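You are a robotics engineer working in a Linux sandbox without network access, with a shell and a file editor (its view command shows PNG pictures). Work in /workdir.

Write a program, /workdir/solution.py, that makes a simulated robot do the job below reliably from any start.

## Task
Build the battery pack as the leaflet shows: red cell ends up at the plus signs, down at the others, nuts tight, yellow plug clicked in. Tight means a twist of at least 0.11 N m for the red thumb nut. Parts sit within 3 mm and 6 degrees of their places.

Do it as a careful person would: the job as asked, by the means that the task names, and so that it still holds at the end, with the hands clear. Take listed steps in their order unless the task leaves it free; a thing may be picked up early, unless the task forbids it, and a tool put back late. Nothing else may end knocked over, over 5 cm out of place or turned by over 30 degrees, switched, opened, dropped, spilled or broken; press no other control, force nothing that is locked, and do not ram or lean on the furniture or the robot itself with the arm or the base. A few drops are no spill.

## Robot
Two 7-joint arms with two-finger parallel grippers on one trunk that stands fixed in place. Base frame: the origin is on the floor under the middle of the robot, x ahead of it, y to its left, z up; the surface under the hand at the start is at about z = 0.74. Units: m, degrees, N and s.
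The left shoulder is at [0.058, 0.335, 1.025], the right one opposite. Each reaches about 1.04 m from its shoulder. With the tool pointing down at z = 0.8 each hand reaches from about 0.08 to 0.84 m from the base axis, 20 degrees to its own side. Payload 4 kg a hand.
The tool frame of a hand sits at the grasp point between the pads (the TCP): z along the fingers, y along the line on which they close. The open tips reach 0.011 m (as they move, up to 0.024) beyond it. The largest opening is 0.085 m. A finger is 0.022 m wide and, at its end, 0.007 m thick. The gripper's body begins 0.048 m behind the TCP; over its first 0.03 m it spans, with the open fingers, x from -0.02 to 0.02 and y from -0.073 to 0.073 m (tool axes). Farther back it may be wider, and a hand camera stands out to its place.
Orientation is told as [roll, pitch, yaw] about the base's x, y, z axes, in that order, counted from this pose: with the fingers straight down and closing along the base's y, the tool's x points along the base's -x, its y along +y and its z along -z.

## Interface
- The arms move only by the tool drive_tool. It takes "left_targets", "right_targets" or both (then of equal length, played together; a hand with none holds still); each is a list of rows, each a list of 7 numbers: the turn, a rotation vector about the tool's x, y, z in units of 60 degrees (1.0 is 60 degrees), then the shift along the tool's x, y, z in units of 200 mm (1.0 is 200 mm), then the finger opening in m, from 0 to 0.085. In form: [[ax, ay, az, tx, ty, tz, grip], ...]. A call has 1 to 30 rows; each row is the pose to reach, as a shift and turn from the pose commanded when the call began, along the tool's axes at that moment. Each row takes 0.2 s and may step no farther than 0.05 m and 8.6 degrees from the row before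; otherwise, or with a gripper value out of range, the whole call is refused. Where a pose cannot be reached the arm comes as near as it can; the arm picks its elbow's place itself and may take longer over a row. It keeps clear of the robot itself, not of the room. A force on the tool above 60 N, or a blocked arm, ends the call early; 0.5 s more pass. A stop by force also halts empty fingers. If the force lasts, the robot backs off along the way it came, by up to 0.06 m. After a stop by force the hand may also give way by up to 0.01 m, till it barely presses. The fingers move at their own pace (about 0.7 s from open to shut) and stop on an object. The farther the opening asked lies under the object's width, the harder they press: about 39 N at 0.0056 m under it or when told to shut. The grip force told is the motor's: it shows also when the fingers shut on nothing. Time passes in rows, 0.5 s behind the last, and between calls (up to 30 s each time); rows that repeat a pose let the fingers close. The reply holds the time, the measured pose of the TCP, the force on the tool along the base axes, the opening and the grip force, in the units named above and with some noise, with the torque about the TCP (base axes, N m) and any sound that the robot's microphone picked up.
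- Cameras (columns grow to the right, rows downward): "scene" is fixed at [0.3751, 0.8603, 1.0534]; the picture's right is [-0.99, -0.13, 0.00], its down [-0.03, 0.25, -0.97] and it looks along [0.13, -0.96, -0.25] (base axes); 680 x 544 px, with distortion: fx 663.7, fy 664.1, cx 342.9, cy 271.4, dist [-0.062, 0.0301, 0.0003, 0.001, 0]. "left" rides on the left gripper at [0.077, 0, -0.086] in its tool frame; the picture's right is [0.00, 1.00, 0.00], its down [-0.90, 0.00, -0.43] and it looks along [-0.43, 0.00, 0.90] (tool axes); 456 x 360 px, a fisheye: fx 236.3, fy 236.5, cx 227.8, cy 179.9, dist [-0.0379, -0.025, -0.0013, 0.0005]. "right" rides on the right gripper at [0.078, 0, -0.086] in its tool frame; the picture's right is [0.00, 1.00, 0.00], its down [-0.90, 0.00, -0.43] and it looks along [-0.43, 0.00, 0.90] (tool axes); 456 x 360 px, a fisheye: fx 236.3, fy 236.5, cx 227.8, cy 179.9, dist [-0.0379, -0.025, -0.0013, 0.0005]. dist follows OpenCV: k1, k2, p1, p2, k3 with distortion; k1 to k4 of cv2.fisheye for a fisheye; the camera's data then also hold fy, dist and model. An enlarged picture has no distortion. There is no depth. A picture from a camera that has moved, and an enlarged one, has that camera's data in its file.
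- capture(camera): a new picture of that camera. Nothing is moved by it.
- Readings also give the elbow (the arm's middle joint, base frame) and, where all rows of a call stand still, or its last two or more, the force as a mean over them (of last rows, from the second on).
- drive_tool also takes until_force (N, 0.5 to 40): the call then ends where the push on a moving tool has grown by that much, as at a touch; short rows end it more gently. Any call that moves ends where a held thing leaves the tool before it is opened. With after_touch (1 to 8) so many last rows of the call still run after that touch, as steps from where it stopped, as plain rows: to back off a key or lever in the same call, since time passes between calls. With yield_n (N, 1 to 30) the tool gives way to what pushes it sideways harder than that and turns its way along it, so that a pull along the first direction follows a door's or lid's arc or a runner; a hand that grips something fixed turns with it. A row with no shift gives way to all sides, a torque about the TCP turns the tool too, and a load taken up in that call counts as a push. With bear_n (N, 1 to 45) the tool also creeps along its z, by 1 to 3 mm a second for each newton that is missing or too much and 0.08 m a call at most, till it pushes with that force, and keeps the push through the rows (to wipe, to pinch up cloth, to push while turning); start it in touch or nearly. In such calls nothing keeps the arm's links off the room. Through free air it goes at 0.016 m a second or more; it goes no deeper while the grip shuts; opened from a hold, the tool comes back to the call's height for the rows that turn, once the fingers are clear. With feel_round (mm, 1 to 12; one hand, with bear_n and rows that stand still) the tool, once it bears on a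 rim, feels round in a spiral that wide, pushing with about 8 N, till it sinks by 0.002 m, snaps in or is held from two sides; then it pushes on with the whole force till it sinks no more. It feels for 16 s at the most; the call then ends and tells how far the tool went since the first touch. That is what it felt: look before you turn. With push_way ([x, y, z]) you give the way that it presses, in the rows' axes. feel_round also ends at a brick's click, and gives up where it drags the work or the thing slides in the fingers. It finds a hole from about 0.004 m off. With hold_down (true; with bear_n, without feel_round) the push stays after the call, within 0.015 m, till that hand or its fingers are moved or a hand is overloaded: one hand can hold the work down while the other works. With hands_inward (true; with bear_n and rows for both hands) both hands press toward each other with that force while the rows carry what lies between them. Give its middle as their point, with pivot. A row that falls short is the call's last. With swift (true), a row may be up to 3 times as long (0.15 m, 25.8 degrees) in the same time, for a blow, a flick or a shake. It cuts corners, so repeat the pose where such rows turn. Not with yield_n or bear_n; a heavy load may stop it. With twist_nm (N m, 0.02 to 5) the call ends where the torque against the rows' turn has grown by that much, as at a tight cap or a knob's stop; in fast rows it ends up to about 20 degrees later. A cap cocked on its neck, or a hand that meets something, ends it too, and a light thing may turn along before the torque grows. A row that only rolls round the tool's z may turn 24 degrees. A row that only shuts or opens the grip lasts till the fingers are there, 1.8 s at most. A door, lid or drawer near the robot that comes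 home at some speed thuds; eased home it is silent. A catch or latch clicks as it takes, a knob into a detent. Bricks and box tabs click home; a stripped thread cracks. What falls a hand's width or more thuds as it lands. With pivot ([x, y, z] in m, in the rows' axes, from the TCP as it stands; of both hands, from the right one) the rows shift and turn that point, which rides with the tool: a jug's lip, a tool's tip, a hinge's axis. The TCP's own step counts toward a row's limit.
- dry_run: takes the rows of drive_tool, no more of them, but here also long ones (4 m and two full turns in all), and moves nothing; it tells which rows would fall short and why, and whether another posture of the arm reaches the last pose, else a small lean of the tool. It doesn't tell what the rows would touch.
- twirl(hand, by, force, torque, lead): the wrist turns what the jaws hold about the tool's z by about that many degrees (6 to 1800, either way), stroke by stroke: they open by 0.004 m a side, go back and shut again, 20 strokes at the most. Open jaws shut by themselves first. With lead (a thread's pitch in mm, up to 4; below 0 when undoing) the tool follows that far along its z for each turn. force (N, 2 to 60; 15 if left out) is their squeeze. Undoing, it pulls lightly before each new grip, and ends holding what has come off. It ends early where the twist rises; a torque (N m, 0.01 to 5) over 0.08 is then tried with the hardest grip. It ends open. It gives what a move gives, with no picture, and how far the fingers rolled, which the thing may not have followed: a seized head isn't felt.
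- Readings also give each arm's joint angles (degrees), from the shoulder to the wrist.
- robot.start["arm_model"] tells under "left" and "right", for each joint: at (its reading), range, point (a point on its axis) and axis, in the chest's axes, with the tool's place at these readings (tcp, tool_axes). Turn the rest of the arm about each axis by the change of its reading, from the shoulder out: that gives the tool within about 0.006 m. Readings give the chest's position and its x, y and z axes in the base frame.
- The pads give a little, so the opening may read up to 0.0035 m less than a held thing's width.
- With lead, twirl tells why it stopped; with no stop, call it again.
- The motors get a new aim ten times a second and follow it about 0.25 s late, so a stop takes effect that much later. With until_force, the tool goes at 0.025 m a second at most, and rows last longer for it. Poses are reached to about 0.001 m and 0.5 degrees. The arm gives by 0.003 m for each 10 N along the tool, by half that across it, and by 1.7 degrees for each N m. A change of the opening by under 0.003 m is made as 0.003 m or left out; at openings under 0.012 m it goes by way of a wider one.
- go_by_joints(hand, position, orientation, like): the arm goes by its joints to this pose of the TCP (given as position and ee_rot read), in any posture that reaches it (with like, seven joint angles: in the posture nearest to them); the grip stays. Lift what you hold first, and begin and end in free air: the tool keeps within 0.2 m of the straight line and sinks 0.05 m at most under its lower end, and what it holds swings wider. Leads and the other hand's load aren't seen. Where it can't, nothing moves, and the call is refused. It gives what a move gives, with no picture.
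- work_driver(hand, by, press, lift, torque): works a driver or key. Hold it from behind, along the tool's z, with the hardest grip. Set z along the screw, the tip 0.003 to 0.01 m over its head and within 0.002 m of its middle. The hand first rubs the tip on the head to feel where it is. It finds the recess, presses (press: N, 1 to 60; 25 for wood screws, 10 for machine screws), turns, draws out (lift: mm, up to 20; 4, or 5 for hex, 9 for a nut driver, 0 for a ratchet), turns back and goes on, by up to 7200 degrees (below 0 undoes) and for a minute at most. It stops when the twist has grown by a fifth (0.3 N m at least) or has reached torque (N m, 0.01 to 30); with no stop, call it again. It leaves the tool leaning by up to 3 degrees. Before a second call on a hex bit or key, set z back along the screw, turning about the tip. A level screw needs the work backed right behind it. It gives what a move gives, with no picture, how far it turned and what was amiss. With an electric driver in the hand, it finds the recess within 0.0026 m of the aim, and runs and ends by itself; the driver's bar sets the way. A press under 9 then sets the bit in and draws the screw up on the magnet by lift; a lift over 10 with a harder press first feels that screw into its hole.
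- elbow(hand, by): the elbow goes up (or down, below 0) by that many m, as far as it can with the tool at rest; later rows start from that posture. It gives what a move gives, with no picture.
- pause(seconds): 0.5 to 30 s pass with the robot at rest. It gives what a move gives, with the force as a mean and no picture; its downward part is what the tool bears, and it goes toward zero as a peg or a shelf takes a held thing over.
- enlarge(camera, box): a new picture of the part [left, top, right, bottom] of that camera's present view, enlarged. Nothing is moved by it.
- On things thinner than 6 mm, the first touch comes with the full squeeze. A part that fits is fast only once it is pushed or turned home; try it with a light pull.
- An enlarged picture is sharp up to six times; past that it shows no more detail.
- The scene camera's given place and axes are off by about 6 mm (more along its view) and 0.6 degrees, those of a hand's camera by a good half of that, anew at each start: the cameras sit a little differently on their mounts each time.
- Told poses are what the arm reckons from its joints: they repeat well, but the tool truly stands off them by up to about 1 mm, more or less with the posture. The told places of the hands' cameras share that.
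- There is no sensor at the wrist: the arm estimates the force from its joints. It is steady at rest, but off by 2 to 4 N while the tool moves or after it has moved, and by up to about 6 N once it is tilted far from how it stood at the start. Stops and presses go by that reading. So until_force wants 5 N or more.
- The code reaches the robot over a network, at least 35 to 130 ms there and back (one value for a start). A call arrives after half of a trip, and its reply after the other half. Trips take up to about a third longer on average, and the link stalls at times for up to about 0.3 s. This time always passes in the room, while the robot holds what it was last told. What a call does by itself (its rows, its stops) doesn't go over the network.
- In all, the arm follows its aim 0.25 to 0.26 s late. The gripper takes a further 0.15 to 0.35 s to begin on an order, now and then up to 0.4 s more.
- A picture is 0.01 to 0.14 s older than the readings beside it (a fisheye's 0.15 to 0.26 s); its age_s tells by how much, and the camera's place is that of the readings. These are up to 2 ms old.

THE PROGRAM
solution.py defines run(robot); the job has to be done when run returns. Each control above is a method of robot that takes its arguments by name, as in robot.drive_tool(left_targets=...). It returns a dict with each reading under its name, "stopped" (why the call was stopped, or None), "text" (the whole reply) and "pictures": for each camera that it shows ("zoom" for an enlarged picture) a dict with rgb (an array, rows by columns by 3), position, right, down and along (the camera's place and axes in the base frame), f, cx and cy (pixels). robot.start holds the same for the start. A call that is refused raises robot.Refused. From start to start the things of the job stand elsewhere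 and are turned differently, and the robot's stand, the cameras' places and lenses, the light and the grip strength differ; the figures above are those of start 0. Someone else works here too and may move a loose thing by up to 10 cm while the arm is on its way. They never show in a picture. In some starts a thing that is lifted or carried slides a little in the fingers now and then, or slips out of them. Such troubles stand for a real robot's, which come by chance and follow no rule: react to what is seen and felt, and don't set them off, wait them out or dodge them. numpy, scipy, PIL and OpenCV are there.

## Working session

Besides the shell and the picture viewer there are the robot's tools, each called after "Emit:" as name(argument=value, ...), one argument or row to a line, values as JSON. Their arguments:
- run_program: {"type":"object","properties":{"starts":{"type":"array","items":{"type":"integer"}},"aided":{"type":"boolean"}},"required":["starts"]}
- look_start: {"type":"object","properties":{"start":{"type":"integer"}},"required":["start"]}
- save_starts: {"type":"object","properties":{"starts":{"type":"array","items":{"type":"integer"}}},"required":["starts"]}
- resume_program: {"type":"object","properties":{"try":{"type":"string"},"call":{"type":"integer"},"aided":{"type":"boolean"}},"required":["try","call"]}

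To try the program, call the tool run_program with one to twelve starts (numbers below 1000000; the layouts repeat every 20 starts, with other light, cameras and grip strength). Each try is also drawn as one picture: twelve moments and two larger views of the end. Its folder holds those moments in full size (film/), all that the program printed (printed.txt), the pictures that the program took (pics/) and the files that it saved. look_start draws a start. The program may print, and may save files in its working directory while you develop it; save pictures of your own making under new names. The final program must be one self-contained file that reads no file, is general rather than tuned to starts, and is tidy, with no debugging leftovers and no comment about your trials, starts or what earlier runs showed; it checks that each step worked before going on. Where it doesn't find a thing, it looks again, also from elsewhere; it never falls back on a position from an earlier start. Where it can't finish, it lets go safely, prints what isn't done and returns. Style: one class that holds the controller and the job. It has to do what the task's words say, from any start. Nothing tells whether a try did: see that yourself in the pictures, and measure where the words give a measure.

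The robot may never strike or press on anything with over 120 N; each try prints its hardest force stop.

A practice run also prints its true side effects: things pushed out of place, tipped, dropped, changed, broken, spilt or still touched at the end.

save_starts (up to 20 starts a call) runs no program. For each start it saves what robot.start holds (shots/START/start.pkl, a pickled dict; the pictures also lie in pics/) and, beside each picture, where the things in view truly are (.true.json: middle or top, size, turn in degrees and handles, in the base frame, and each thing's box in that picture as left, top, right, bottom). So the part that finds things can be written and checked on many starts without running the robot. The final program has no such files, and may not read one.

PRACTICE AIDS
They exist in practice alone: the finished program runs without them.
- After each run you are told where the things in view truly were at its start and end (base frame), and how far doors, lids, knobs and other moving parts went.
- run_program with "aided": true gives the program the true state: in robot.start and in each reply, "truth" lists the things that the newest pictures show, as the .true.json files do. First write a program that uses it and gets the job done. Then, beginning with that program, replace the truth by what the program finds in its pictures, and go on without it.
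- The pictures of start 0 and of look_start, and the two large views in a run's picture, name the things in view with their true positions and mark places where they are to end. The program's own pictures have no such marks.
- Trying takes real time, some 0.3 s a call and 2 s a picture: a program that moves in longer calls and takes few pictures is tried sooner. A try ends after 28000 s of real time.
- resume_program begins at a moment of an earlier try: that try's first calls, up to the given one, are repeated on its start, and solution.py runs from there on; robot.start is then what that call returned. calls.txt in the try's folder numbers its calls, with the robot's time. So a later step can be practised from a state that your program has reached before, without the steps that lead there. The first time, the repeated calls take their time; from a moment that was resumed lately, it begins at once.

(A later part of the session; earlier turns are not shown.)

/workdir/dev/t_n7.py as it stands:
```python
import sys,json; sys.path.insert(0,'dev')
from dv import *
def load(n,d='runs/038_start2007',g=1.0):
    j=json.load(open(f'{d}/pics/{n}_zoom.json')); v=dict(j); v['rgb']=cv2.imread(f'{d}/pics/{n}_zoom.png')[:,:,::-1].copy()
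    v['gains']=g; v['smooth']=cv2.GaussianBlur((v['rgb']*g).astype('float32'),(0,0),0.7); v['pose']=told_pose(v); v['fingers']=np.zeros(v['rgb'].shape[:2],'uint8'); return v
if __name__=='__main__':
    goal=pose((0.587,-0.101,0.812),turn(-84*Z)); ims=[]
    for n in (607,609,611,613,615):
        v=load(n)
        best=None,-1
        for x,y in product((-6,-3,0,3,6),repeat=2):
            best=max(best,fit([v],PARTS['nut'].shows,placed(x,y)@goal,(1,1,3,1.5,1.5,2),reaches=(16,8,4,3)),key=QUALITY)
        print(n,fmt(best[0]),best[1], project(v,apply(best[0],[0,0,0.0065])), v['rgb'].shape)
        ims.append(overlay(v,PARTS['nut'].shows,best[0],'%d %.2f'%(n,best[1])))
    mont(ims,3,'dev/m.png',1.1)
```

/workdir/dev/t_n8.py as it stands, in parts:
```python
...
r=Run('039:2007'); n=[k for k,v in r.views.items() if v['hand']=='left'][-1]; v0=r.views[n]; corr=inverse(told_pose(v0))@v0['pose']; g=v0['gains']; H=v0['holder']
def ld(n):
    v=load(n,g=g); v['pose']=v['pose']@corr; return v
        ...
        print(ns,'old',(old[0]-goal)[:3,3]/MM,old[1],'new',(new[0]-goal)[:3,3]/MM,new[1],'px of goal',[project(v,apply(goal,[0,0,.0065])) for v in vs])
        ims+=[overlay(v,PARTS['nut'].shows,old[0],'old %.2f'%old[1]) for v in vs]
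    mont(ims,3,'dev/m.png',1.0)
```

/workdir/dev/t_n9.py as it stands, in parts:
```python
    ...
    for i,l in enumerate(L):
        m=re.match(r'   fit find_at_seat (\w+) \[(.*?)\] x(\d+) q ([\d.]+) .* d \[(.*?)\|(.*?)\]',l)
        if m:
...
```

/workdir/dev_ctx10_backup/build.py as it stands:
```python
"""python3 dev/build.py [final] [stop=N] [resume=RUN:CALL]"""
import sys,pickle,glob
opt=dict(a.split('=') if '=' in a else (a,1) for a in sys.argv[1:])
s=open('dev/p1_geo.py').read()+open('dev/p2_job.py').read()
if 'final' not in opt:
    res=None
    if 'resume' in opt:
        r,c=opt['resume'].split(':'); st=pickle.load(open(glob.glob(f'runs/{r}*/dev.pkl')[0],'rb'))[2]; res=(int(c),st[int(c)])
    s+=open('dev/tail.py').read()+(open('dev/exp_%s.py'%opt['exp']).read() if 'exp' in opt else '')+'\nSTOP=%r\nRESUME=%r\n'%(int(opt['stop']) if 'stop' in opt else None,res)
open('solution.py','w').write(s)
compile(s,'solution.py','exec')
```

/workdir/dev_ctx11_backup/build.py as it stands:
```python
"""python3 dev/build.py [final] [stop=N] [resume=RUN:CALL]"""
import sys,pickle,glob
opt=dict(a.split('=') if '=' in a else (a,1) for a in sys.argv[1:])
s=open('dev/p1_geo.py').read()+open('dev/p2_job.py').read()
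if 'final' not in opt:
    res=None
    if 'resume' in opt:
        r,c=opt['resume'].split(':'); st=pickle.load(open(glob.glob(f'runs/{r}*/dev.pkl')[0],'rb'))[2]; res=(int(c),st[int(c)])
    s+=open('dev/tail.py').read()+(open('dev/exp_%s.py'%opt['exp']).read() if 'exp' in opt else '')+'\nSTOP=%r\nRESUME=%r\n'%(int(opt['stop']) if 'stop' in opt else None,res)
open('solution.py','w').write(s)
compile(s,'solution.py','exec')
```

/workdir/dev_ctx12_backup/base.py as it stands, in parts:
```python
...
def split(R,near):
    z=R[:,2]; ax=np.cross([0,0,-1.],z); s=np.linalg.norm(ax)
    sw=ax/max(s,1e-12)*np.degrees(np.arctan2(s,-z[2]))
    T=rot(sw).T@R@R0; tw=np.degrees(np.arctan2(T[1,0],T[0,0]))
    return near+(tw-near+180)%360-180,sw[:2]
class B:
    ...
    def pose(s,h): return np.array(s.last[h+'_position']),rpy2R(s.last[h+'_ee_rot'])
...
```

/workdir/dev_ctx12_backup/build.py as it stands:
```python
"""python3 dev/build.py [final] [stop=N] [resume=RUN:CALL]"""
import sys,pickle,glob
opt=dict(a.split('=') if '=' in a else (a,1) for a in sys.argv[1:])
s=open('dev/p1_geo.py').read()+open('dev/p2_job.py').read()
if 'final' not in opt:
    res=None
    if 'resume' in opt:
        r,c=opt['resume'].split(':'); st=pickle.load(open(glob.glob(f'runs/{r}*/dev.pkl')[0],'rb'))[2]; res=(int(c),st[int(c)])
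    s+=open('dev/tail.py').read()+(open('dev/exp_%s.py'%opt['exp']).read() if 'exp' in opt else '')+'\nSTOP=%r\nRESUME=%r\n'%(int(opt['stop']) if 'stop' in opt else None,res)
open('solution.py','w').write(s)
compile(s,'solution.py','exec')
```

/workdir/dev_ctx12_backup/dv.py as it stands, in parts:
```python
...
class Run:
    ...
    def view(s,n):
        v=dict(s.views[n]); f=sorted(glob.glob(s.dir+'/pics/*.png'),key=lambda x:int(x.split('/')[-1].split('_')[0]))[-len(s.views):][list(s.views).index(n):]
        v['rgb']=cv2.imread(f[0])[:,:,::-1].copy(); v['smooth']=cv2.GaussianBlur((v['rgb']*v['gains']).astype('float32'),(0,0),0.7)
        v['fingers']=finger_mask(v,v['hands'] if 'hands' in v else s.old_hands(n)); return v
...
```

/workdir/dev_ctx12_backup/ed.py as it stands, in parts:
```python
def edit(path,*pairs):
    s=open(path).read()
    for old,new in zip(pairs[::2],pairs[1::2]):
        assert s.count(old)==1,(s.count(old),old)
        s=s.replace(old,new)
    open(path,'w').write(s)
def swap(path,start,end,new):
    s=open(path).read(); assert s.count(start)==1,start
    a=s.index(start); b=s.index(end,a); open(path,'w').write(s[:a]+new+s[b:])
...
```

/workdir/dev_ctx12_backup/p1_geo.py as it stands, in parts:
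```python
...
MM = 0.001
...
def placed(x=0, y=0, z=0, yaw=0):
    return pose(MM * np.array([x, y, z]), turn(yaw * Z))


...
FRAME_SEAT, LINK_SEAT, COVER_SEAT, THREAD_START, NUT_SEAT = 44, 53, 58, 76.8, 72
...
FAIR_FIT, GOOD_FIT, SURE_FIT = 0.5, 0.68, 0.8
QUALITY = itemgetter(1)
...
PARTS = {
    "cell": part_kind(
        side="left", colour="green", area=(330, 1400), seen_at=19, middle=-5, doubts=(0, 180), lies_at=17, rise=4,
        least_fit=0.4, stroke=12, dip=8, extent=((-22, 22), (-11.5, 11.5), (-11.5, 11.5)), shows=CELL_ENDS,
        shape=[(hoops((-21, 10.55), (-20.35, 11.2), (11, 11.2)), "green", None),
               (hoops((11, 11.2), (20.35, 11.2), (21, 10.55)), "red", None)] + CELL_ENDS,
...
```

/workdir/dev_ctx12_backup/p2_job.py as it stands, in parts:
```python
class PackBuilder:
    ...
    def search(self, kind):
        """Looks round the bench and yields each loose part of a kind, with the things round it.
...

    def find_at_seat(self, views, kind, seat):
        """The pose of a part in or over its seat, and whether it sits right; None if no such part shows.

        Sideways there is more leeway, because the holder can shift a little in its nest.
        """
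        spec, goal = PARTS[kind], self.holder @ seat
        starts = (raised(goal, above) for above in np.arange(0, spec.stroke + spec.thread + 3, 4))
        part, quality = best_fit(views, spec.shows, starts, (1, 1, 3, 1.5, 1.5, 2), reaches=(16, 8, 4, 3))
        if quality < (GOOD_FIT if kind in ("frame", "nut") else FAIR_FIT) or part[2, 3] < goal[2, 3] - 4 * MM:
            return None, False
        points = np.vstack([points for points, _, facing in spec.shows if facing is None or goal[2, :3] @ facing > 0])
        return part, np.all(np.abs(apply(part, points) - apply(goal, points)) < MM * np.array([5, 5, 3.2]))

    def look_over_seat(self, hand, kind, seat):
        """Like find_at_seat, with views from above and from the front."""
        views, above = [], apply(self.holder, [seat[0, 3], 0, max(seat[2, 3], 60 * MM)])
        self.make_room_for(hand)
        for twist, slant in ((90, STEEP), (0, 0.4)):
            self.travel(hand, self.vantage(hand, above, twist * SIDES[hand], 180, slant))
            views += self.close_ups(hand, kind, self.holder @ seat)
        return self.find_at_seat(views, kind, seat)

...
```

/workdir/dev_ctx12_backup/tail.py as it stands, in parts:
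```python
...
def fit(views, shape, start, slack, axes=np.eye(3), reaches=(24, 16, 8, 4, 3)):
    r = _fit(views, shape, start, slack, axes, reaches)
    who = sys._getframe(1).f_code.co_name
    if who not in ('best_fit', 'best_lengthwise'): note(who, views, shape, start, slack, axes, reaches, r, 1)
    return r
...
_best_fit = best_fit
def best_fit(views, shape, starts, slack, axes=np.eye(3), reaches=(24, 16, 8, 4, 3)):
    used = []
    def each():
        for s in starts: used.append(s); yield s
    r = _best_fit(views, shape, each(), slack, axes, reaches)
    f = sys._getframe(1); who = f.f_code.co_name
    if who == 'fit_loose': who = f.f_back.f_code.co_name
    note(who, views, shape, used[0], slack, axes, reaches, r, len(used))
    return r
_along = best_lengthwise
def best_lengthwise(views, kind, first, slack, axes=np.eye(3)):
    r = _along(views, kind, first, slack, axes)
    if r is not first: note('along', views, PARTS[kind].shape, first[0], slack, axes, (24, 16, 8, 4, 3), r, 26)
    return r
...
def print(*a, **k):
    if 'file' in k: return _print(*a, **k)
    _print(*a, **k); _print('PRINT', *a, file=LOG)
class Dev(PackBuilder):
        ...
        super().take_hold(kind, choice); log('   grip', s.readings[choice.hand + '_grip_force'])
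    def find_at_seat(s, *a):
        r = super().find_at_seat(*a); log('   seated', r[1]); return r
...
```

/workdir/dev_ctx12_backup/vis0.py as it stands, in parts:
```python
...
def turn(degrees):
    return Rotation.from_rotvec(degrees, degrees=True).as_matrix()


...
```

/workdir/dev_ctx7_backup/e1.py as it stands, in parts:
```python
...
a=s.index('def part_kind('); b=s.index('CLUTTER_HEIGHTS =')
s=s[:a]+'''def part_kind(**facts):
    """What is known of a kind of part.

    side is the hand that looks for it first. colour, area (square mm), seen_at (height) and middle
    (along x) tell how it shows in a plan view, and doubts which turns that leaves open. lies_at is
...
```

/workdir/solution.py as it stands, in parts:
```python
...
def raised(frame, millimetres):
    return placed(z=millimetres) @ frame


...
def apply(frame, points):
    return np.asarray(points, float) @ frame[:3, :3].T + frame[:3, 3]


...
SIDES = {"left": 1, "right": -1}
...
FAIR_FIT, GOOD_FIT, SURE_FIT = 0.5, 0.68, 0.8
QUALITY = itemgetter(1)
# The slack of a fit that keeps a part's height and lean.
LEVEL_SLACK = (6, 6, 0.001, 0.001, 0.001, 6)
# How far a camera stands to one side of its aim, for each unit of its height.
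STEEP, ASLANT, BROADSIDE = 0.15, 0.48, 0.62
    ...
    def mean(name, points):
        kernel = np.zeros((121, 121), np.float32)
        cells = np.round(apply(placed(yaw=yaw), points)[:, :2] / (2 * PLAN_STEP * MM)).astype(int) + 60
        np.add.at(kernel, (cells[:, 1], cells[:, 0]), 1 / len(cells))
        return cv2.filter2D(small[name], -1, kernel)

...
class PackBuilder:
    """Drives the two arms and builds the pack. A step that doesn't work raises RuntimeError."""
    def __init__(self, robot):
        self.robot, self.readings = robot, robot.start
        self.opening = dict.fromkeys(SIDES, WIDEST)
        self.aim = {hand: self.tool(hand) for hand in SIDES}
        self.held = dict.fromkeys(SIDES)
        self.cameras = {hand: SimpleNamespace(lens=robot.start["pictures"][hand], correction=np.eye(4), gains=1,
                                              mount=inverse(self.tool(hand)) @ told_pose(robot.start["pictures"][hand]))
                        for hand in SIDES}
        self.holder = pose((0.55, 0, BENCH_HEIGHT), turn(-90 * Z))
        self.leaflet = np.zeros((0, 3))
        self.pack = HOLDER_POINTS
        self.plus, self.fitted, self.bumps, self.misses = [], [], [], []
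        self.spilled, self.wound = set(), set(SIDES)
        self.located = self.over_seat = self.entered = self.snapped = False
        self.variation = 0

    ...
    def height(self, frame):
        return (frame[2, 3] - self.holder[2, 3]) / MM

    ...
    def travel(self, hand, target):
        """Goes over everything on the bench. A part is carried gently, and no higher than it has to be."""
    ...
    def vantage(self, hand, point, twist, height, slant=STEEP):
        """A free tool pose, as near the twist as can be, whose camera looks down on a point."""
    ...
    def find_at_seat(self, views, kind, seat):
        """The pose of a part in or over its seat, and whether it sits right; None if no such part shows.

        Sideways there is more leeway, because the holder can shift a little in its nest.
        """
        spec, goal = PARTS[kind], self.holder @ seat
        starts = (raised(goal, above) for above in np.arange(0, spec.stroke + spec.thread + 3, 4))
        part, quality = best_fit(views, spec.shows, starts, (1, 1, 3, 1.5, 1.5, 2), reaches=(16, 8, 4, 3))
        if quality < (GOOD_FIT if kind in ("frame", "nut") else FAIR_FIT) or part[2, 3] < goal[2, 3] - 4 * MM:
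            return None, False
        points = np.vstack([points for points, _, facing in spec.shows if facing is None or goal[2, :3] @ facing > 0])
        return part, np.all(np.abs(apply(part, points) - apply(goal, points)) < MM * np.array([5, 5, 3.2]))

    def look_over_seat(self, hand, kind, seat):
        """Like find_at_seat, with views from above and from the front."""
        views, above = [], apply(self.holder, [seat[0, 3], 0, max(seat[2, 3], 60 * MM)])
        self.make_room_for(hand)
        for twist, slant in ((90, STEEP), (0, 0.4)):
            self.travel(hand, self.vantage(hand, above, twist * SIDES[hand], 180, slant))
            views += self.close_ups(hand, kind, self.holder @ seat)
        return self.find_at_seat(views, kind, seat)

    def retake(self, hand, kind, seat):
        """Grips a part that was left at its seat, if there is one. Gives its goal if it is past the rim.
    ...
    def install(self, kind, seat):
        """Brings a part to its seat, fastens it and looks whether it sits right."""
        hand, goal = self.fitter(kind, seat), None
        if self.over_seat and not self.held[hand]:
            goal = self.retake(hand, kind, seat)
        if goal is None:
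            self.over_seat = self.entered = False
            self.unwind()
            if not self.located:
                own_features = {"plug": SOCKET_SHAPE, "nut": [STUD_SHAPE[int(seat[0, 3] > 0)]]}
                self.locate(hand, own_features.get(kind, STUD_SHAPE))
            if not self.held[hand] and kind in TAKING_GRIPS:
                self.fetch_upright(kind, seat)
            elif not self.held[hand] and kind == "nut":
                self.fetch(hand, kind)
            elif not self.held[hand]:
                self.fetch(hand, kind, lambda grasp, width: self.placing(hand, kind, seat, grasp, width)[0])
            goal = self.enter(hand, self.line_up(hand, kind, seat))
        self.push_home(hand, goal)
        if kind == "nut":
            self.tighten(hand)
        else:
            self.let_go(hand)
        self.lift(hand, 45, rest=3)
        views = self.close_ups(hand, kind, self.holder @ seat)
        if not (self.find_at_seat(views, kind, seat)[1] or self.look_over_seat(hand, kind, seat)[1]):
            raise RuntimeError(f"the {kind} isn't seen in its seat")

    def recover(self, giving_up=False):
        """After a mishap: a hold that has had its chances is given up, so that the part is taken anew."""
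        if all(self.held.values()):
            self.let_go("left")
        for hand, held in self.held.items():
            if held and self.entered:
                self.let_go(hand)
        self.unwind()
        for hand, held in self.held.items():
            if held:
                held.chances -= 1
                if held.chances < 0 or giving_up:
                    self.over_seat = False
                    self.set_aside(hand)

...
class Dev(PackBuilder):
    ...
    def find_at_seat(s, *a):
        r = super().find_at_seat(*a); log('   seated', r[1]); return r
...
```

```bash
cd /workdir && export OMP_NUM_THREADS=1 && cat > dev/t_n10.py <<'E'
import sys; sys.path.insert(0,'dev')
from t_n8 import *
def each(vs,shape,part,s):
    return [fit([v],shape,part,(s,)*3+(0.01,)*3,reaches=(6,4,3))[1] for v in vs]
for d in sorted(glob.glob('runs/0*/dev.pkl')):
    k=int(d[5:8])
    if k<18: continue
    log=open(d.replace('dev.pkl','log.txt')).read()
    if 'look_over_seat' not in log: continue
    try: r=Run(d[5:-8].replace('_start',':'))
    except Exception as e: continue
    seen=0
    for f in r.fits:
        if f[0]=='find_at_seat' and len(f[2])>(2 if f[1] in('frame','cover') else 1) and f[-1][1]>0.1:
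            if f[1]=='frame' and f[-1][1]>.8:
                seen+=1
                if seen>1: continue
            try: vs=[r.view(n) for n in f[2]]
            except Exception as e: print(d,'noview',e); continue
            sh=PARTS[f[1]].shows
            print(d[5:-8],f[1],f[2],'joint %.2f'%f[-1][1],'dz %.1f'%((f[-1][0]-f[4])[2,3]/MM),np.array(each(vs,sh,f[-1][0],0.3)))
for ns in ((609,611),(613,615)):
    vs=[ld(n) for n in ns]; p,q=fit(vs,PARTS['nut'].shows,H@placed(92,0,NUT_SEAT),(1,1,3,1.5,1.5,2),reaches=(16,8,4,3))
    print(ns,q,np.array(each(vs,PARTS['nut'].shows,p,0.3)))
E
python3 dev/t_n10.py
```

```text
019_start600 frame [399, 400, 402, 403] joint 0.42 dz 2.0 [0.51 0.55 0.34 0.44]
019_start600 frame [405, 406, 408, 409] joint 0.43 dz 2.0 [0.53 0.51 0.37 0.46]
019_start601 nut [730, 732] joint 0.30 dz 7.7 [0.29 0.3 ]
019_start603 cell [123, 125] joint 0.95 dz -0.1 [1. 1.]
019_start603 cell [347, 349] joint 1.00 dz 0.1 [1. 1.]
019_start604 frame [469, 470, 472, 473] joint 0.49 dz -4.9 [0.43 0.5  0.63 0.62]
019_start604 nut [832, 834] joint 0.21 dz 11.4 [0.22 0.19]
019_start606 nut [657, 659] joint 0.13 dz 7.0 [0.09 0.22]
019_start612 plug [899, 901] joint 0.54 dz -11.3 [0.62 0.49]
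019_start612 plug [903, 905] joint 0.54 dz -8.6 [0.67 0.4 ]
019_start612 plug [907, 909] joint 0.55 dz -12.5 [0.64 0.49]
019_start612 plug [911, 913] joint 0.59 dz -14.7 [0.54 0.64]
019_start615 frame [385, 386, 388, 389] joint 0.39 dz -6.5 [0.39 0.32 0.52 0.55]
019_start616 frame [530, 531, 533, 534] joint 0.55 dz 3.4 [0.53 0.65 0.54 0.52]
019_start616 frame [536, 537, 539, 540] joint 0.57 dz 40.2 [0.58 0.57 0.54 0.6 ]
020_start700 frame [106, 107, 109, 110] joint 0.53 dz 25.4 [0.51 0.54 0.53 0.53]
020_start700 plug [389, 391] joint 0.46 dz -8.8 [0.67 0.25]
020_start702 plug [468, 470] joint 0.42 dz -10.0 [0.57 0.44]
020_start710 frame [90, 91, 93, 94] joint 0.31 dz 41.6 [0.29 0.2  0.39 0.4 ]
020_start710 frame [120, 121, 123, 124] joint 0.30 dz 41.9 [0.28 0.21 0.38 0.39]
020_start713 frame [74, 75, 77, 78] joint 0.34 dz -3.1 [0.4  0.26 0.43 0.39]
020_start713 frame [103, 104, 106, 107] joint 0.36 dz -2.7 [0.38 0.27 0.41 0.46]
020_start713 cover [498, 499, 501, 502] joint 0.88 dz -14.2 [0.99 0.99 0.97 0.96]
020_start713 cover [504, 505, 507, 508] joint 0.88 dz -13.8 [0.97 0.98 0.97 0.97]
020_start713 cover [557, 558, 560, 561] joint 0.86 dz -13.8 [0.93 0.94 0.96 0.97]
020_start713 cover [563, 564, 566, 567] joint 0.85 dz -14.0 [0.93 0.97 0.96 0.97]
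020_start713 cover [609, 610, 612, 613] joint 0.85 dz -14.1 [0.93 0.9  0.97 0.97]
020_start713 cover [615, 616, 618, 619] joint 0.85 dz -13.7 [0.93 0.91 0.97 0.96]
020_start713 cover [656, 657, 659, 660] joint 0.83 dz -13.6 [0.91 0.91 0.96 0.96]
020_start713 cover [662, 663, 665, 666] joint 0.81 dz -13.4 [0.91 0.91 0.97 0.97]
020_start713 cover [722, 723, 725, 726] joint 0.87 dz -14.2 [0.98 0.98 0.97 0.96]
020_start713 cover [728, 729, 731, 732] joint 0.88 dz -13.7 [0.98 0.97 0.96 0.97]
020_start713 cover [769, 770, 772, 773] joint 0.88 dz -13.8 [0.99 0.99 0.96 0.98]
020_start713 plug [806, 808] joint 0.50 dz -11.5 [0.6 0.4]
020_start716 plug [275, 277] joint 0.43 dz -10.1 [0.47 0.51]
020_start717 cover [381, 382, 384, 385] joint 0.77 dz -13.2 [0.88 0.84 0.97 0.97]
020_start717 cover [387, 388, 390, 391] joint 0.75 dz -12.7 [0.9  0.86 0.97 0.96]
020_start717 cover [428, 429, 431, 432] joint 0.81 dz -12.5 [0.99 0.96 0.97 0.97]
020_start717 cover [434, 435, 437, 438] joint 0.87 dz -13.8 [0.99 0.97 0.96 0.97]
020_start717 cover [480, 481, 483, 484] joint 0.88 dz -13.7 [1.   0.94 0.96 0.97]
020_start717 cover [486, 487, 489, 490] joint 0.88 dz -13.7 [1.   0.94 0.97 0.97]
020_start717 cover [527, 528, 530, 531] joint 0.86 dz -13.8 [0.94 0.98 0.97 0.97]
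020_start717 cover [533, 534, 536, 537] joint 0.88 dz -13.7 [0.97 0.96 0.97 0.97]
020_start717 cover [594, 595, 597, 598] joint 0.82 dz -13.5 [1.   0.88 0.97 0.98]
020_start717 plug [754, 756] joint 0.43 dz -8.2 [0.68 0.2 ]
021_start803 plug [621, 623] joint 0.40 dz -9.4 [0.56 0.26]
021_start806 frame [307, 308, 310, 311] joint 0.42 dz -5.5 [0.37 0.45 0.49 0.49]
022_start900 cover [342, 343, 345, 346] joint 0.84 dz -13.3 [0.91 0.94 0.78 0.81]
022_start900 cover [348, 349, 351, 352] joint 0.34 dz -4.8 [0.6  0.58 0.48 0.38]
022_start900 cover [388, 389, 391, 392] joint 0.87 dz -14.6 [0.98 0.98 0.97 0.97]
022_start900 cover [394, 395, 397, 398] joint 0.93 dz -14.2 [0.98 0.99 0.97 0.97]
022_start900 cover [434, 435, 437, 438] joint 0.86 dz -14.4 [0.98 0.98 0.96 0.96]
022_start900 cover [440, 441, 443, 444] joint 0.82 dz -13.9 [0.98 0.97 0.74 0.75]
022_start900 cover [482, 483, 485, 486] joint 0.87 dz -13.6 [0.95 0.97 0.86 0.8 ]
022_start900 cover [488, 489, 491, 492] joint 0.88 dz -14.1 [0.98 0.98 0.96 0.97]
022_start900 cover [528, 529, 531, 532] joint 0.90 dz -13.7 [0.96 0.97 0.89 0.9 ]
022_start917 cover [352, 353, 355, 356] joint 0.93 dz -13.5 [0.94 0.98 0.97 0.97]
022_start917 cover [358, 359, 361, 362] joint 0.94 dz -13.9 [0.91 0.98 0.97 0.96]
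022_start917 cover [398, 399, 401, 402] joint 0.90 dz -13.9 [0.89 0.85 0.96 0.96]
022_start917 cover [404, 405, 407, 408] joint 0.86 dz -13.6 [0.89 0.86 0.97 0.95]
022_start917 cover [437, 438, 440, 441] joint 0.14 dz 20.0 [0.19 0.21 0.05 0.05]
024_start1006 link [416, 418] joint 0.80 dz 0.5 [0.95 0.67]
024_start1006 nut [481, 483] joint 0.89 dz -2.8 [0.84 0.96]
024_start1006 nut [514, 516] joint 0.82 dz -2.8 [0.86 0.93]
024_start1015 plug [519, 521] joint 0.43 dz -7.0 [0.46 0.4 ]
024_start1016 cell [90, 92] joint 0.93 dz 0.5 [1. 1.]
024_start1016 frame [340, 341, 343, 344] joint 0.84 dz 19.2 [0.78 0.8  0.87 0.89]
024_start1016 nut [514, 516] joint 0.31 dz 11.0 [0.32 0.3 ]
024_start1019 frame [319, 320, 322, 323] joint 0.88 dz 19.5 [0.8  0.86 0.89 0.96]
025_start1005 frame [84, 85, 87, 88] joint 0.87 dz 19.6 [0.89 0.89 0.93 0.92]
025_start1018 frame [83, 84, 86, 87] joint 0.87 dz 19.5 [0.89 0.9  0.93 0.92]
029_start1301 frame [359, 360, 362, 363] joint 0.48 dz -6.2 [0.44 0.37 0.53 0.65]
029_start1306 nut [672, 674] joint 0.42 dz 7.9 [0.44 0.37]
029_start1310 link [524, 526] joint 0.75 dz -0.1 [0.9  0.62]
029_start1314 cell [233, 235] joint 0.92 dz 0.3 [1. 1.]
031_start1511 nut [690, 692] joint 0.23 dz -2.7 [0.23 0.22]
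031_start1513 frame [401, 402, 404, 405] joint 0.44 dz -4.7 [0.42 0.34 0.54 0.56]
031_start1513 plug [796, 798] joint 0.33 dz -4.0 [0.47 0.21]
(609, 611) 0.5930232558139535 [0.79 0.92]
(613, 615) 0.6317829457364341 [0.85 0.94]
```

```bash
cd /workdir && export OMP_NUM_THREADS=1 && cat > dev/t_n11.py <<'E'
import sys,re,glob,numpy as np,collections
np.set_printoptions(precision=2,suppress=True,linewidth=200)
R=[]
for f in sorted(glob.glob('runs/0[23]*/log.txt')):
    if int(f[5:8])<24: continue
    t=open(f).read()
    c=dict((h,(np.array(a.split(),float),np.array(b.split(),float),np.array(p.split(),float))) for h,a,b,p in re.findall(r'CAL (\w+) \[(.*?)\|(.*?)\] holder \[(.*?)\|',t))
    dz=[float(m.split()[2]) for m in re.findall(r'fit find_at_seat nut \[\d+\] x1 .* d \[(.*?)\|',t)]
    if len(c)==2:
        R.append((c['right'][2][0],c['right'][2][2],c['left'][2][2],c['right'][0][2],c['left'][0][2],dz[0] if dz else np.nan,int(f.split('start')[1].split('/')[0])))
R=np.array(R); print(len(R))
for j,n in enumerate(['x','holder z R','holder z L','cam z R','cam z L','nut dz']): print(n,np.nanpercentile(R[:,j],[0,5,25,50,75,95,100]))
k=~np.isnan(R[:,5]); print(np.corrcoef(R[k,2]-R[k,1],R[k,5])[0,1],np.polyfit(R[k,2]-R[k,1],R[k,5],1))
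print(R[k][np.argsort(R[k,5])][:10])
E
python3 dev/t_n11.py
```

```text
88
x [452.53 470.16 501.28 576.25 602.33 713.64 714.35]
holder z R [738.45 739.12 739.88 740.21 740.5  740.86 742.36]
holder z L [738.53 739.18 739.83 740.16 740.43 741.03 741.55]
cam z R [-8.34 -6.91 -1.95  0.29  1.92  5.04 10.23]
cam z L [-11.25  -5.26  -2.12   0.13   2.28   8.78  14.72]
nut dz [-3.61 -1.99 -1.   -0.53 -0.01  0.63  0.87]
0.9397244302487456 [ 0.97 -0.51]
[[ 582.78  742.36  739.39   -4.82    0.24   -3.61 1006.  ]
 [ 582.14  740.83  739.06   -1.39   -1.73   -2.43 1546.  ]
 [ 490.58  741.    739.42   -6.67    4.46   -2.05 1113.  ]
 [ 452.61  740.83  739.82    0.03    1.42   -1.99 1304.  ]
 [ 581.56  741.2   740.13   -0.55    7.96   -1.98 1206.  ]
 [ 577.44  740.26  738.53   -3.2     5.89   -1.94 2007.  ]
 [ 586.16  740.19  739.43   -2.73   14.72   -1.76 1517.  ]
 [ 584.96  740.73  738.95    1.5     2.04   -1.7  1217.  ]
 [ 578.43  740.7   739.76   -0.94   -5.26   -1.58 1105.  ]
 [ 714.35  740.31  739.46    0.7     0.48   -1.43 1529.  ]]
```

```bash
cd /workdir && export OMP_NUM_THREADS=1 && cat dev/ed.py && python3 - <<'E'
import sys; sys.path.insert(0,'dev')
from ed import *
edit(J,'''        Sideways there is more leeway, because the holder can shift a little in its nest.
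''','''        Views from two places can disagree by a few pixels, so each is also judged by itself. There is
        more leeway sideways than upwards, because the holder can shift a little in its nest.
''')
edit(J,'''        if quality < (GOOD_FIT if kind in ("frame", "nut") else FAIR_FIT) or part[2, 3] < goal[2, 3] - 4 * MM:
            return None, False
''','''        singly = np.mean([fit([view], spec.shows, part, VIEW_SLACK, reaches=(6, 4, 3))[1] for view in views])
        too_deep = self.height(goal) - self.height(part) > (8 if kind == "nut" else 4)
        if too_deep or max(quality, singly) < (GOOD_FIT if kind in ("frame", "nut") else FAIR_FIT):
            return None, False
''')
edit(J,'''        return part, np.all(np.abs(apply(part, points) - apply(goal, points)) < MM * np.array([5, 5, 3.2]))
''','''        offsets = (apply(part, points) - apply(goal, points)) / MM
        return part, np.abs(offsets[:, :2]).max() < 5 and offsets[:, 2].max() < 3.2
''')
edit(J,'''            self.travel(hand, self.vantage(hand, above, twist * SIDES[hand], 180, slant))
''','''            self.travel(hand, self.vantage(hand, above, twist * SIDES[hand] + 8 * self.variation, 180, slant))
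''')
edit(J,'''        if self.over_seat and not self.held[hand]:
            goal = self.retake(hand, kind, seat)
        if goal is None:
            self.over_seat = self.entered = False
''','''        if self.was_at_seat and not any(self.held.values()):
            goal = self.retake(hand, kind, seat)
        if goal is None:
            self.entered = False
''')
edit(J,'''                    self.over_seat = False
''','')
s=open(J).read().replace('self.over_seat','self.was_at_seat'); open(J,'w').write(s)
edit(G,'''# The slack of a fit that keeps a part's height and lean.
LEVEL_SLACK = (6, 6, 0.001, 0.001, 0.001, 6)
''','''# The slack of a fit that keeps a part's height and lean, and of one that only makes up for the camera's place.
LEVEL_SLACK, VIEW_SLACK = (6, 6, 0.001, 0.001, 0.001, 6), (0.3, 0.3, 0.3, 0.01, 0.01, 0.01)
''')
E
grep -n "over_seat\|was_at_seat" dev/*.py | grep -v "final_038\|t_n"; python3 dev/build.py final; awk 'length>120' solution.py
cat > dev/t_n12.py <<'E'
import sys; sys.path.insert(0,'dev')
from t_n8 import *
b=PackBuilder.__new__(PackBuilder)
for dz in (0,1,2):
  b.holder=raised(H,dz)
  for ns in ((607,),(609,611),(613,615),(540,)):
    print(dz,ns,b.find_at_seat([ld(n) for n in ns],'nut',placed(92,0,NUT_SEAT))[1])
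E
python3 dev/t_n12.py
```

```text
def edit(path,*pairs):
    s=open(path).read()
    for old,new in zip(pairs[::2],pairs[1::2]):
        assert s.count(old)==1,(s.count(old),old)
        s=s.replace(old,new)
    open(path,'w').write(s)
def swap(path,start,end,new):
    s=open(path).read(); assert s.count(start)==1,start
    a=s.index(start); b=s.index(end,a); open(path,'w').write(s[:a]+new+s[b:])
G,J='dev/p1_geo.py','dev/p2_job.py'
dev/e1.py:99:'''        self.located = self.over_seat = self.entered = self.snapped = False
dev/e1.py:100:''','''        self.located = self.over_seat = self.entered = self.snapped = False
dev/p2_job.py:19:        self.located = self.was_at_seat = self.entered = self.snapped = False
dev/p2_job.py:768:        self.was_at_seat, self.located = True, False
dev/p2_job.py:875:    def look_over_seat(self, hand, kind, seat):
dev/p2_job.py:890:        spec, (part, _) = PARTS[kind], self.look_over_seat(hand, kind, seat)
dev/p2_job.py:914:        if self.was_at_seat and not any(self.held.values()):
dev/p2_job.py:936:        if not (self.find_at_seat(views, kind, seat)[1] or self.look_over_seat(hand, kind, seat)[1]):
dev/p2_job.py:963:        self.was_at_seat, self.entered, self.bumps, self.misses = False, False, [], []
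0 (607,) True
0 (609, 611) True
0 (613, 615) True
0 (540,) False
1 (607,) True
1 (609, 611) True
1 (613, 615) True
1 (540,) False
2 (607,) False
2 (609, 611) True
2 (613, 615) True
2 (540,) False
```

```bash
cd /workdir && sed -n 90,200p dev/tail.py; cat dev/build.py
```

```text
        for k in ('aim', 'opening', 'held', 'holder', 'leaflet', 'pack'): setattr(s, k, st[k])
        for h, (c, g, m, lens) in st['cams'].items(): s.cameras[h] = SimpleNamespace(correction=c, gains=g, mount=m, lens={**lens, 'rgb': np.zeros(lens['rgb'])})
    def steps(s): return super().steps()[s.first:STOP]
def run(robot):
    if RESUME:
        lens = dict(position=np.zeros(3), right=X, down=Y, along=Z)
        robot.start['pictures'] = {h: lens for h in SIDES}
    d = Dev(robot)
    try: d.build()
    except Exception: log(traceback.format_exc()); raise
    finally: pickle.dump((d.views, d.fits, d.states), open('dev.pkl', 'wb'))
"""python3 dev/build.py [final] [stop=N] [resume=RUN:CALL]"""
import sys,pickle,glob
opt=dict(a.split('=') if '=' in a else (a,1) for a in sys.argv[1:])
s=open('dev/p1_geo.py').read()+open('dev/p2_job.py').read()
if 'final' not in opt:
    res=None
    if 'resume' in opt:
        r,c=opt['resume'].split(':'); st=pickle.load(open(glob.glob(f'runs/{r}*/dev.pkl')[0],'rb'))[2]; res=(int(c),st[int(c)])
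    s+=open('dev/tail.py').read()+(open('dev/exp_%s.py'%opt['exp']).read() if 'exp' in opt else '')+'\nSTOP=%r\nRESUME=%r\n'%(int(opt['stop']) if 'stop' in opt else None,res)
open('solution.py','w').write(s)
compile(s,'solution.py','exec')
```

```bash
cd /workdir && export OMP_NUM_THREADS=1 && cat > dev/t_n13.py <<'E'
import sys; sys.path.insert(0,'dev')
from t_n8 import *
b=PackBuilder.__new__(PackBuilder)
cases=[('nut',[ld(609),ld(611)],H@placed(92,0,NUT_SEAT))]
for rn,ns in (('024:1006',[416,418]),('024:1006',[481,483]),('024:1016',[90,92]),('029:1310',[524,526]),('029:1314',[233,235])):
    r=Run(rn); f=next(f for f in r.fits if f[0]=='find_at_seat' and f[2]==ns); cases.append((f[1],[r.view(n) for n in ns],f[4]))
for kind,vs,goal in cases:
    out=[]
    for d in (1,2,3):
        ok=0
        for a in range(0,360,45):
            b.holder=pose(d*MM*turn(a*Z)@X); ok+=bool(b.find_at_seat(vs,kind,goal)[1])
        out.append(ok)
    print(kind,out)
E
python3 dev/t_n13.py; grep -h "fit locate feat" runs/0[23]*/log.txt | python3 -c "
import sys,re,numpy as np
d=np.array([np.array(re.search(r' d \[(.*?)\|',l)[1].split(),float)[:2] for l in sys.stdin]); print(len(d),np.percentile(np.linalg.norm(d,axis=1),[50,90,99,100]))"
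```

```text
nut [8, 3, 1]
link [8, 8, 8]
nut [8, 6, 3]
cell [8, 8, 8]
link [8, 8, 8]
cell [8, 8, 8]
1270 [0.22803509 1.10730896 2.61977212 3.07884719]
```

```bash
cd /workdir && export OMP_NUM_THREADS=1 && python3 - <<'E'
import sys; sys.path.insert(0,'dev')
from ed import *
edit(J,'''        starts = (raised(goal, above) for above in np.arange(0, spec.stroke + spec.thread + 3, 4))
''','''        heights, asides = np.arange(0, spec.stroke + spec.thread + 3, 4), (0, 2, -2) if kind == "nut" else (0,)
        starts = (placed(x, y, z) @ goal for z, x, y in product(heights, asides, asides))
''')
E
python3 dev/t_n13.py; python3 dev/t_n12.py | tr '\n' ';'
cat > dev/t_n14.py <<'E'
import sys; sys.path.insert(0,'dev')
import dv
from dv import *
import collections
b=PackBuilder.__new__(PackBuilder); b.holder=np.eye(4)
_bf=dv.best_fit; last=[None]
def bf(*a,**k): last[0]=_bf(*a,**k); return last[0]
dv.best_fit=bf
C=collections.Counter()
for d in sorted(glob.glob('runs/0*/dev.pkl')):
    if int(d[5:8])<19: continue
    log=open(d.replace('dev.pkl','log.txt')).read()
    if 'look_over_seat' not in log: continue
    r=Run(d[5:-8].replace('_start',':')); seen=collections.Counter()
    for f in r.fits:
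        if f[0]=='find_at_seat' and len(f[2])>(2 if f[1] in('frame','cover') else 1):
            seen[f[1]]+=1
            if seen[f[1]]>2: continue
            vs=[r.view(n) for n in f[2]]; p,ok=b.find_at_seat(vs,f[1],f[4])
            C[f[1],p is not None,bool(ok)]+=1
            if f[1]=='nut' or p is not None: print(d[5:-8],f[1],'old %.2f'%f[-1][1],'new %.2f'%last[0][1],p is not None,ok)
print(C)
E
python3 dev/t_n14.py
```

```text
nut [5, 6, 7]
link [8, 8, 8]
nut [8, 8, 8]
cell [8, 8, 8]
link [8, 8, 8]
cell [8, 8, 8]
0 (607,) True;0 (609, 611) True;0 (613, 615) True;0 (540,) False;1 (607,) True;1 (609, 611) True;1 (613, 615) True;1 (540,) False;2 (607,) True;2 (609, 611) False;2 (613, 615) True;2 (540,) False;019_start601 nut old 0.30 new 0.31 False False
019_start603 cell old 0.95 new 0.95 True True
019_start603 cell old 1.00 new 1.00 True True
019_start604 nut old 0.21 new 0.22 False False
019_start606 nut old 0.13 new 0.18 False False
024_start1006 link old 0.80 new 0.80 True True
024_start1006 nut old 0.89 new 0.89 True True
024_start1006 nut old 0.82 new 0.82 True True
024_start1016 cell old 0.93 new 0.93 True True
024_start1016 frame old 0.84 new 0.84 True False
024_start1016 frame old 0.85 new 0.85 True False
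024_start1016 nut old 0.31 new 0.36 False False
024_start1019 frame old 0.88 new 0.88 True False
024_start1019 frame old 0.83 new 0.83 True False
025_start1005 frame old 0.87 new 0.87 True False
025_start1005 frame old 0.89 new 0.89 True False
025_start1018 frame old 0.87 new 0.87 True False
025_start1018 frame old 0.87 new 0.87 True False
029_start1306 nut old 0.42 new 0.44 False False
029_start1310 link old 0.75 new 0.75 True True
029_start1314 cell old 0.92 new 0.92 True True
031_start1511 nut old 0.23 new 0.24 False False
Counter({('cell', False, False): 23, ('frame', False, False): 14, ('plug', False, False): 10, ('cover', False, False): 10, ('frame', True, False): 8, ('link', False, False): 7, ('nut', False, False): 6, ('cell', True, True): 4, ('link', True, True): 2, ('nut', True, True): 2})
```

```bash
cd /workdir && export OMP_NUM_THREADS=1 && cat > dev/t_n15.py <<'E'
import sys; sys.path.insert(0,'dev')
from t_n8 import *
vs=[ld(609),ld(611)]; g0=H@placed(92,0,NUT_SEAT); sh=PARTS['nut'].shows
for a in range(0,360,45):
    goal=pose(MM*turn(a*Z)@X)@g0
    starts=(placed(x,y,z)@goal for z,x,y in product(np.arange(0,13.5,4),(0,2,-2),(0,2,-2)))
    p,q=best_fit(vs,sh,starts,(1,1,3,1.5,1.5,2),reaches=(16,8,4,3))
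    print(a,(p-g0)[:3,3]/MM,'%.2f'%q,[np.array([fit([v],sh,p,s,reaches=r)[1] for v in vs]) for s,r in ((VIEW_SLACK,(6,4,3)),(VIEW_SLACK,(8,4,3)),(VIEW_SLACK,(12,8,4,3)))])
E
python3 dev/t_n15.py
```

```text
0 [ 0.26 -0.98 -2.84] 0.60 [array([0.78, 0.92]), array([0.79, 0.92]), array([0.8 , 0.92])]
45 [-2.02 -0.86  0.77] 0.61 [array([0.34, 0.94]), array([0.31, 0.95]), array([0.3 , 0.95])]
90 [-2.01 -0.84  0.75] 0.60 [array([0.34, 0.96]), array([0.31, 0.96]), array([0.26, 0.96])]
135 [ 0.26 -0.9  -2.82] 0.60 [array([0.79, 0.92]), array([0.78, 0.92]), array([0.79, 0.92])]
180 [ 0.26 -0.98 -2.84] 0.60 [array([0.78, 0.92]), array([0.79, 0.92]), array([0.8 , 0.92])]
225 [ 0.31 -1.   -2.93] 0.60 [array([0.78, 0.92]), array([0.79, 0.92]), array([0.78, 0.92])]
270 [-2.01 -0.84  0.75] 0.60 [array([0.34, 0.96]), array([0.31, 0.96]), array([0.26, 0.96])]
315 [ 0.25 -1.01 -2.85] 0.60 [array([0.78, 0.92]), array([0.81, 0.92]), array([0.79, 0.92])]
```

```bash
cd /workdir && export OMP_NUM_THREADS=1 && python3 - <<'E'
import sys; sys.path.insert(0,'dev')
from ed import *
swap(G,'def best_fit(','def best_lengthwise(','''def lenient_fit(views, shape, *arguments):
    """Like fit, but each view is also judged by itself, because views from two places can disagree a little."""
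    frame, quality = fit(views, shape, *arguments)
    singly = np.mean([fit([view], shape, frame, VIEW_SLACK, reaches=(6, 4, 3))[1] for view in views])
    return frame, max(quality, singly)


def best_fit(views, shape, starts, slack, axes=np.eye(3), reaches=(24, 16, 8, 4, 3), method=fit):
    """The best of the fits from several starts. The search ends at one that leaves no doubt."""
    best = None, -1
    for start in starts:
        best = max(best, method(views, shape, start, slack, axes, reaches), key=QUALITY)
        if best[1] > SURE_FIT:
            break
    return best


''')
swap(J,'    def find_at_seat(','    def look_over_seat(','''    def find_at_seat(self, views, kind, seat):
        """The pose of a part in or over its seat, and whether it sits right; None if no such part shows.

        There is more leeway sideways than upwards, because the holder can shift a little in its nest.
        A nut is too small for its outline to be caught from afar, or to tell its distance well.
        """
        spec, goal = PARTS[kind], self.holder @ seat
        asides, deepest = ((0, 2, -2), 8) if kind == "nut" else ((0,), 4)
        heights = np.arange(0, spec.stroke + spec.thread + 3, 4)
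        starts = (placed(x, y, z) @ goal for z, x, y in product(heights, asides, asides))
        part, quality = best_fit(views, spec.shows, starts, (1, 1, 3, 1.5, 1.5, 2), reaches=(16, 8, 4, 3),
                                 method=lenient_fit)
        least_fit = GOOD_FIT if kind in ("frame", "nut") else FAIR_FIT
        if quality < least_fit or self.height(part) < self.height(goal) - deepest:
            return None, False
        points = np.vstack([points for points, _, facing in spec.shows if facing is None or goal[2, :3] @ facing > 0])
        offsets = (apply(part, points) - apply(goal, points)) / MM
        return part, np.abs(offsets[:, :2]).max() < 5 and offsets[:, 2].max() < 3.2

''')
edit('dev/tail.py',"if who not in ('best_fit', 'best_lengthwise')","if who not in ('best_fit', 'best_lengthwise', 'lenient_fit')",
"def best_fit(views, shape, starts, slack, axes=np.eye(3), reaches=(24, 16, 8, 4, 3)):","def best_fit(views, shape, starts, slack, axes=np.eye(3), reaches=(24, 16, 8, 4, 3), **k):",
"_best_fit(views, shape, each(), slack, axes, reaches)","_best_fit(views, shape, each(), slack, axes, reaches, **k)")
E
python3 dev/t_n13.py; python3 dev/t_n12.py | tr '\n' ';'; echo; sed -i "s/if f\[1\]=='nut' or p is not None/if last[0][1]>0.4/; s/p is not None,ok)$/p is not None,ok,'dz %.1f'%((last[0][0]-f[4])[2,3]\/MM))/" dev/t_n14.py; time python3 dev/t_n14.py
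```

```text
nut [8, 8, 8]
link [8, 8, 8]
nut [8, 8, 8]
cell [8, 8, 8]
link [8, 8, 8]
cell [8, 8, 8]
0 (607,) True;0 (609, 611) True;0 (613, 615) True;0 (540,) False;1 (607,) True;1 (609, 611) True;1 (613, 615) True;1 (540,) False;2 (607,) True;2 (609, 611) True;2 (613, 615) True;2 (540,) False;
019_start600 frame old 0.42 new 0.46 False False dz 2.0
019_start600 frame old 0.43 new 0.47 False False dz 2.0
019_start603 cell old 0.95 new 1.00 True True dz -0.1
019_start603 cell old 1.00 new 1.00 True True dz 0.1
019_start604 frame old 0.49 new 0.54 False False dz -4.9
019_start612 plug old 0.54 new 0.56 False False dz -11.4
019_start612 plug old 0.54 new 0.54 False False dz -8.6
019_start615 frame old 0.39 new 0.44 False False dz -6.5
019_start616 frame old 0.55 new 0.56 False False dz 3.4
019_start616 frame old 0.57 new 0.58 False False dz 40.2
020_start700 frame old 0.53 new 0.54 False False dz 40.4
020_start700 plug old 0.46 new 0.46 False False dz -8.8
020_start702 plug old 0.42 new 0.50 False False dz -10.0
020_start713 cover old 0.88 new 0.98 False False dz -14.0
020_start713 cover old 0.88 new 0.98 False False dz -13.7
020_start713 plug old 0.50 new 0.51 False False dz -10.1
020_start716 plug old 0.43 new 0.49 False False dz -10.1
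020_start717 cover old 0.77 new 0.92 False False dz -13.2
020_start717 cover old 0.75 new 0.92 False False dz -12.9
020_start717 plug old 0.43 new 0.46 False False dz -2.1
021_start803 plug old 0.40 new 0.44 False False dz -1.2
021_start806 frame old 0.42 new 0.45 False False dz -5.5
022_start900 cover old 0.84 new 0.96 False False dz -14.0
022_start900 cover old 0.34 new 0.94 False False dz -14.7
022_start917 cover old 0.93 new 0.96 False False dz -13.4
022_start917 cover old 0.94 new 0.96 False False dz -13.8
024_start1006 link old 0.80 new 0.81 True True dz 0.5
024_start1006 nut old 0.89 new 0.90 True True dz -2.8
024_start1006 nut old 0.82 new 0.89 True True dz -2.8
024_start1015 plug old 0.43 new 0.43 False False dz -7.0
024_start1016 cell old 0.93 new 1.00 True True dz 0.5
024_start1016 frame old 0.84 new 0.84 True False dz 19.2
024_start1016 frame old 0.85 new 0.85 True False dz 19.4
024_start1019 frame old 0.88 new 0.88 True False dz 19.5
024_start1019 frame old 0.83 new 0.88 True False dz 19.2
025_start1005 frame old 0.87 new 0.91 True False dz 19.6
025_start1005 frame old 0.89 new 0.91 True False dz 19.5
025_start1018 frame old 0.87 new 0.91 True False dz 19.5
025_start1018 frame old 0.87 new 0.92 True False dz 19.6
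029_start1301 frame old 0.48 new 0.50 False False dz -6.2
029_start1306 nut old 0.42 new 0.48 False False dz -0.5
029_start1310 link old 0.75 new 0.78 True True dz -0.4
029_start1314 cell old 0.92 new 1.00 True True dz 0.3
031_start1513 frame old 0.44 new 0.47 False False dz -4.7
Counter({('cell', False, False): 23, ('frame', False, False): 14, ('plug', False, False): 10, ('cover', False, False): 10, ('frame', True, False): 8, ('link', False, False): 7, ('nut', False, False): 6, ('cell', True, True): 4, ('link', True, True): 2, ('nut', True, True): 2})
real	0m40.125s
user	0m39.702s
sys	0m0.119s
```

```bash
cd /workdir && cat > dev/exp_blind.py <<'E'

_Dev = Dev
class Dev(_Dev):
    def complete(s, kind, seat):
        s.blind = 3 if len(s.fitted) in (5, 6, 9, 10, 11, 12, 13) else 1
        return super().complete(kind, seat)
    def find_at_seat(s, *a):
        r = super().find_at_seat(*a); s.blind -= 1
        return (None, False) if s.blind >= 0 else r
E
python3 dev/build.py exp=blind
```

```text
(no output)
```

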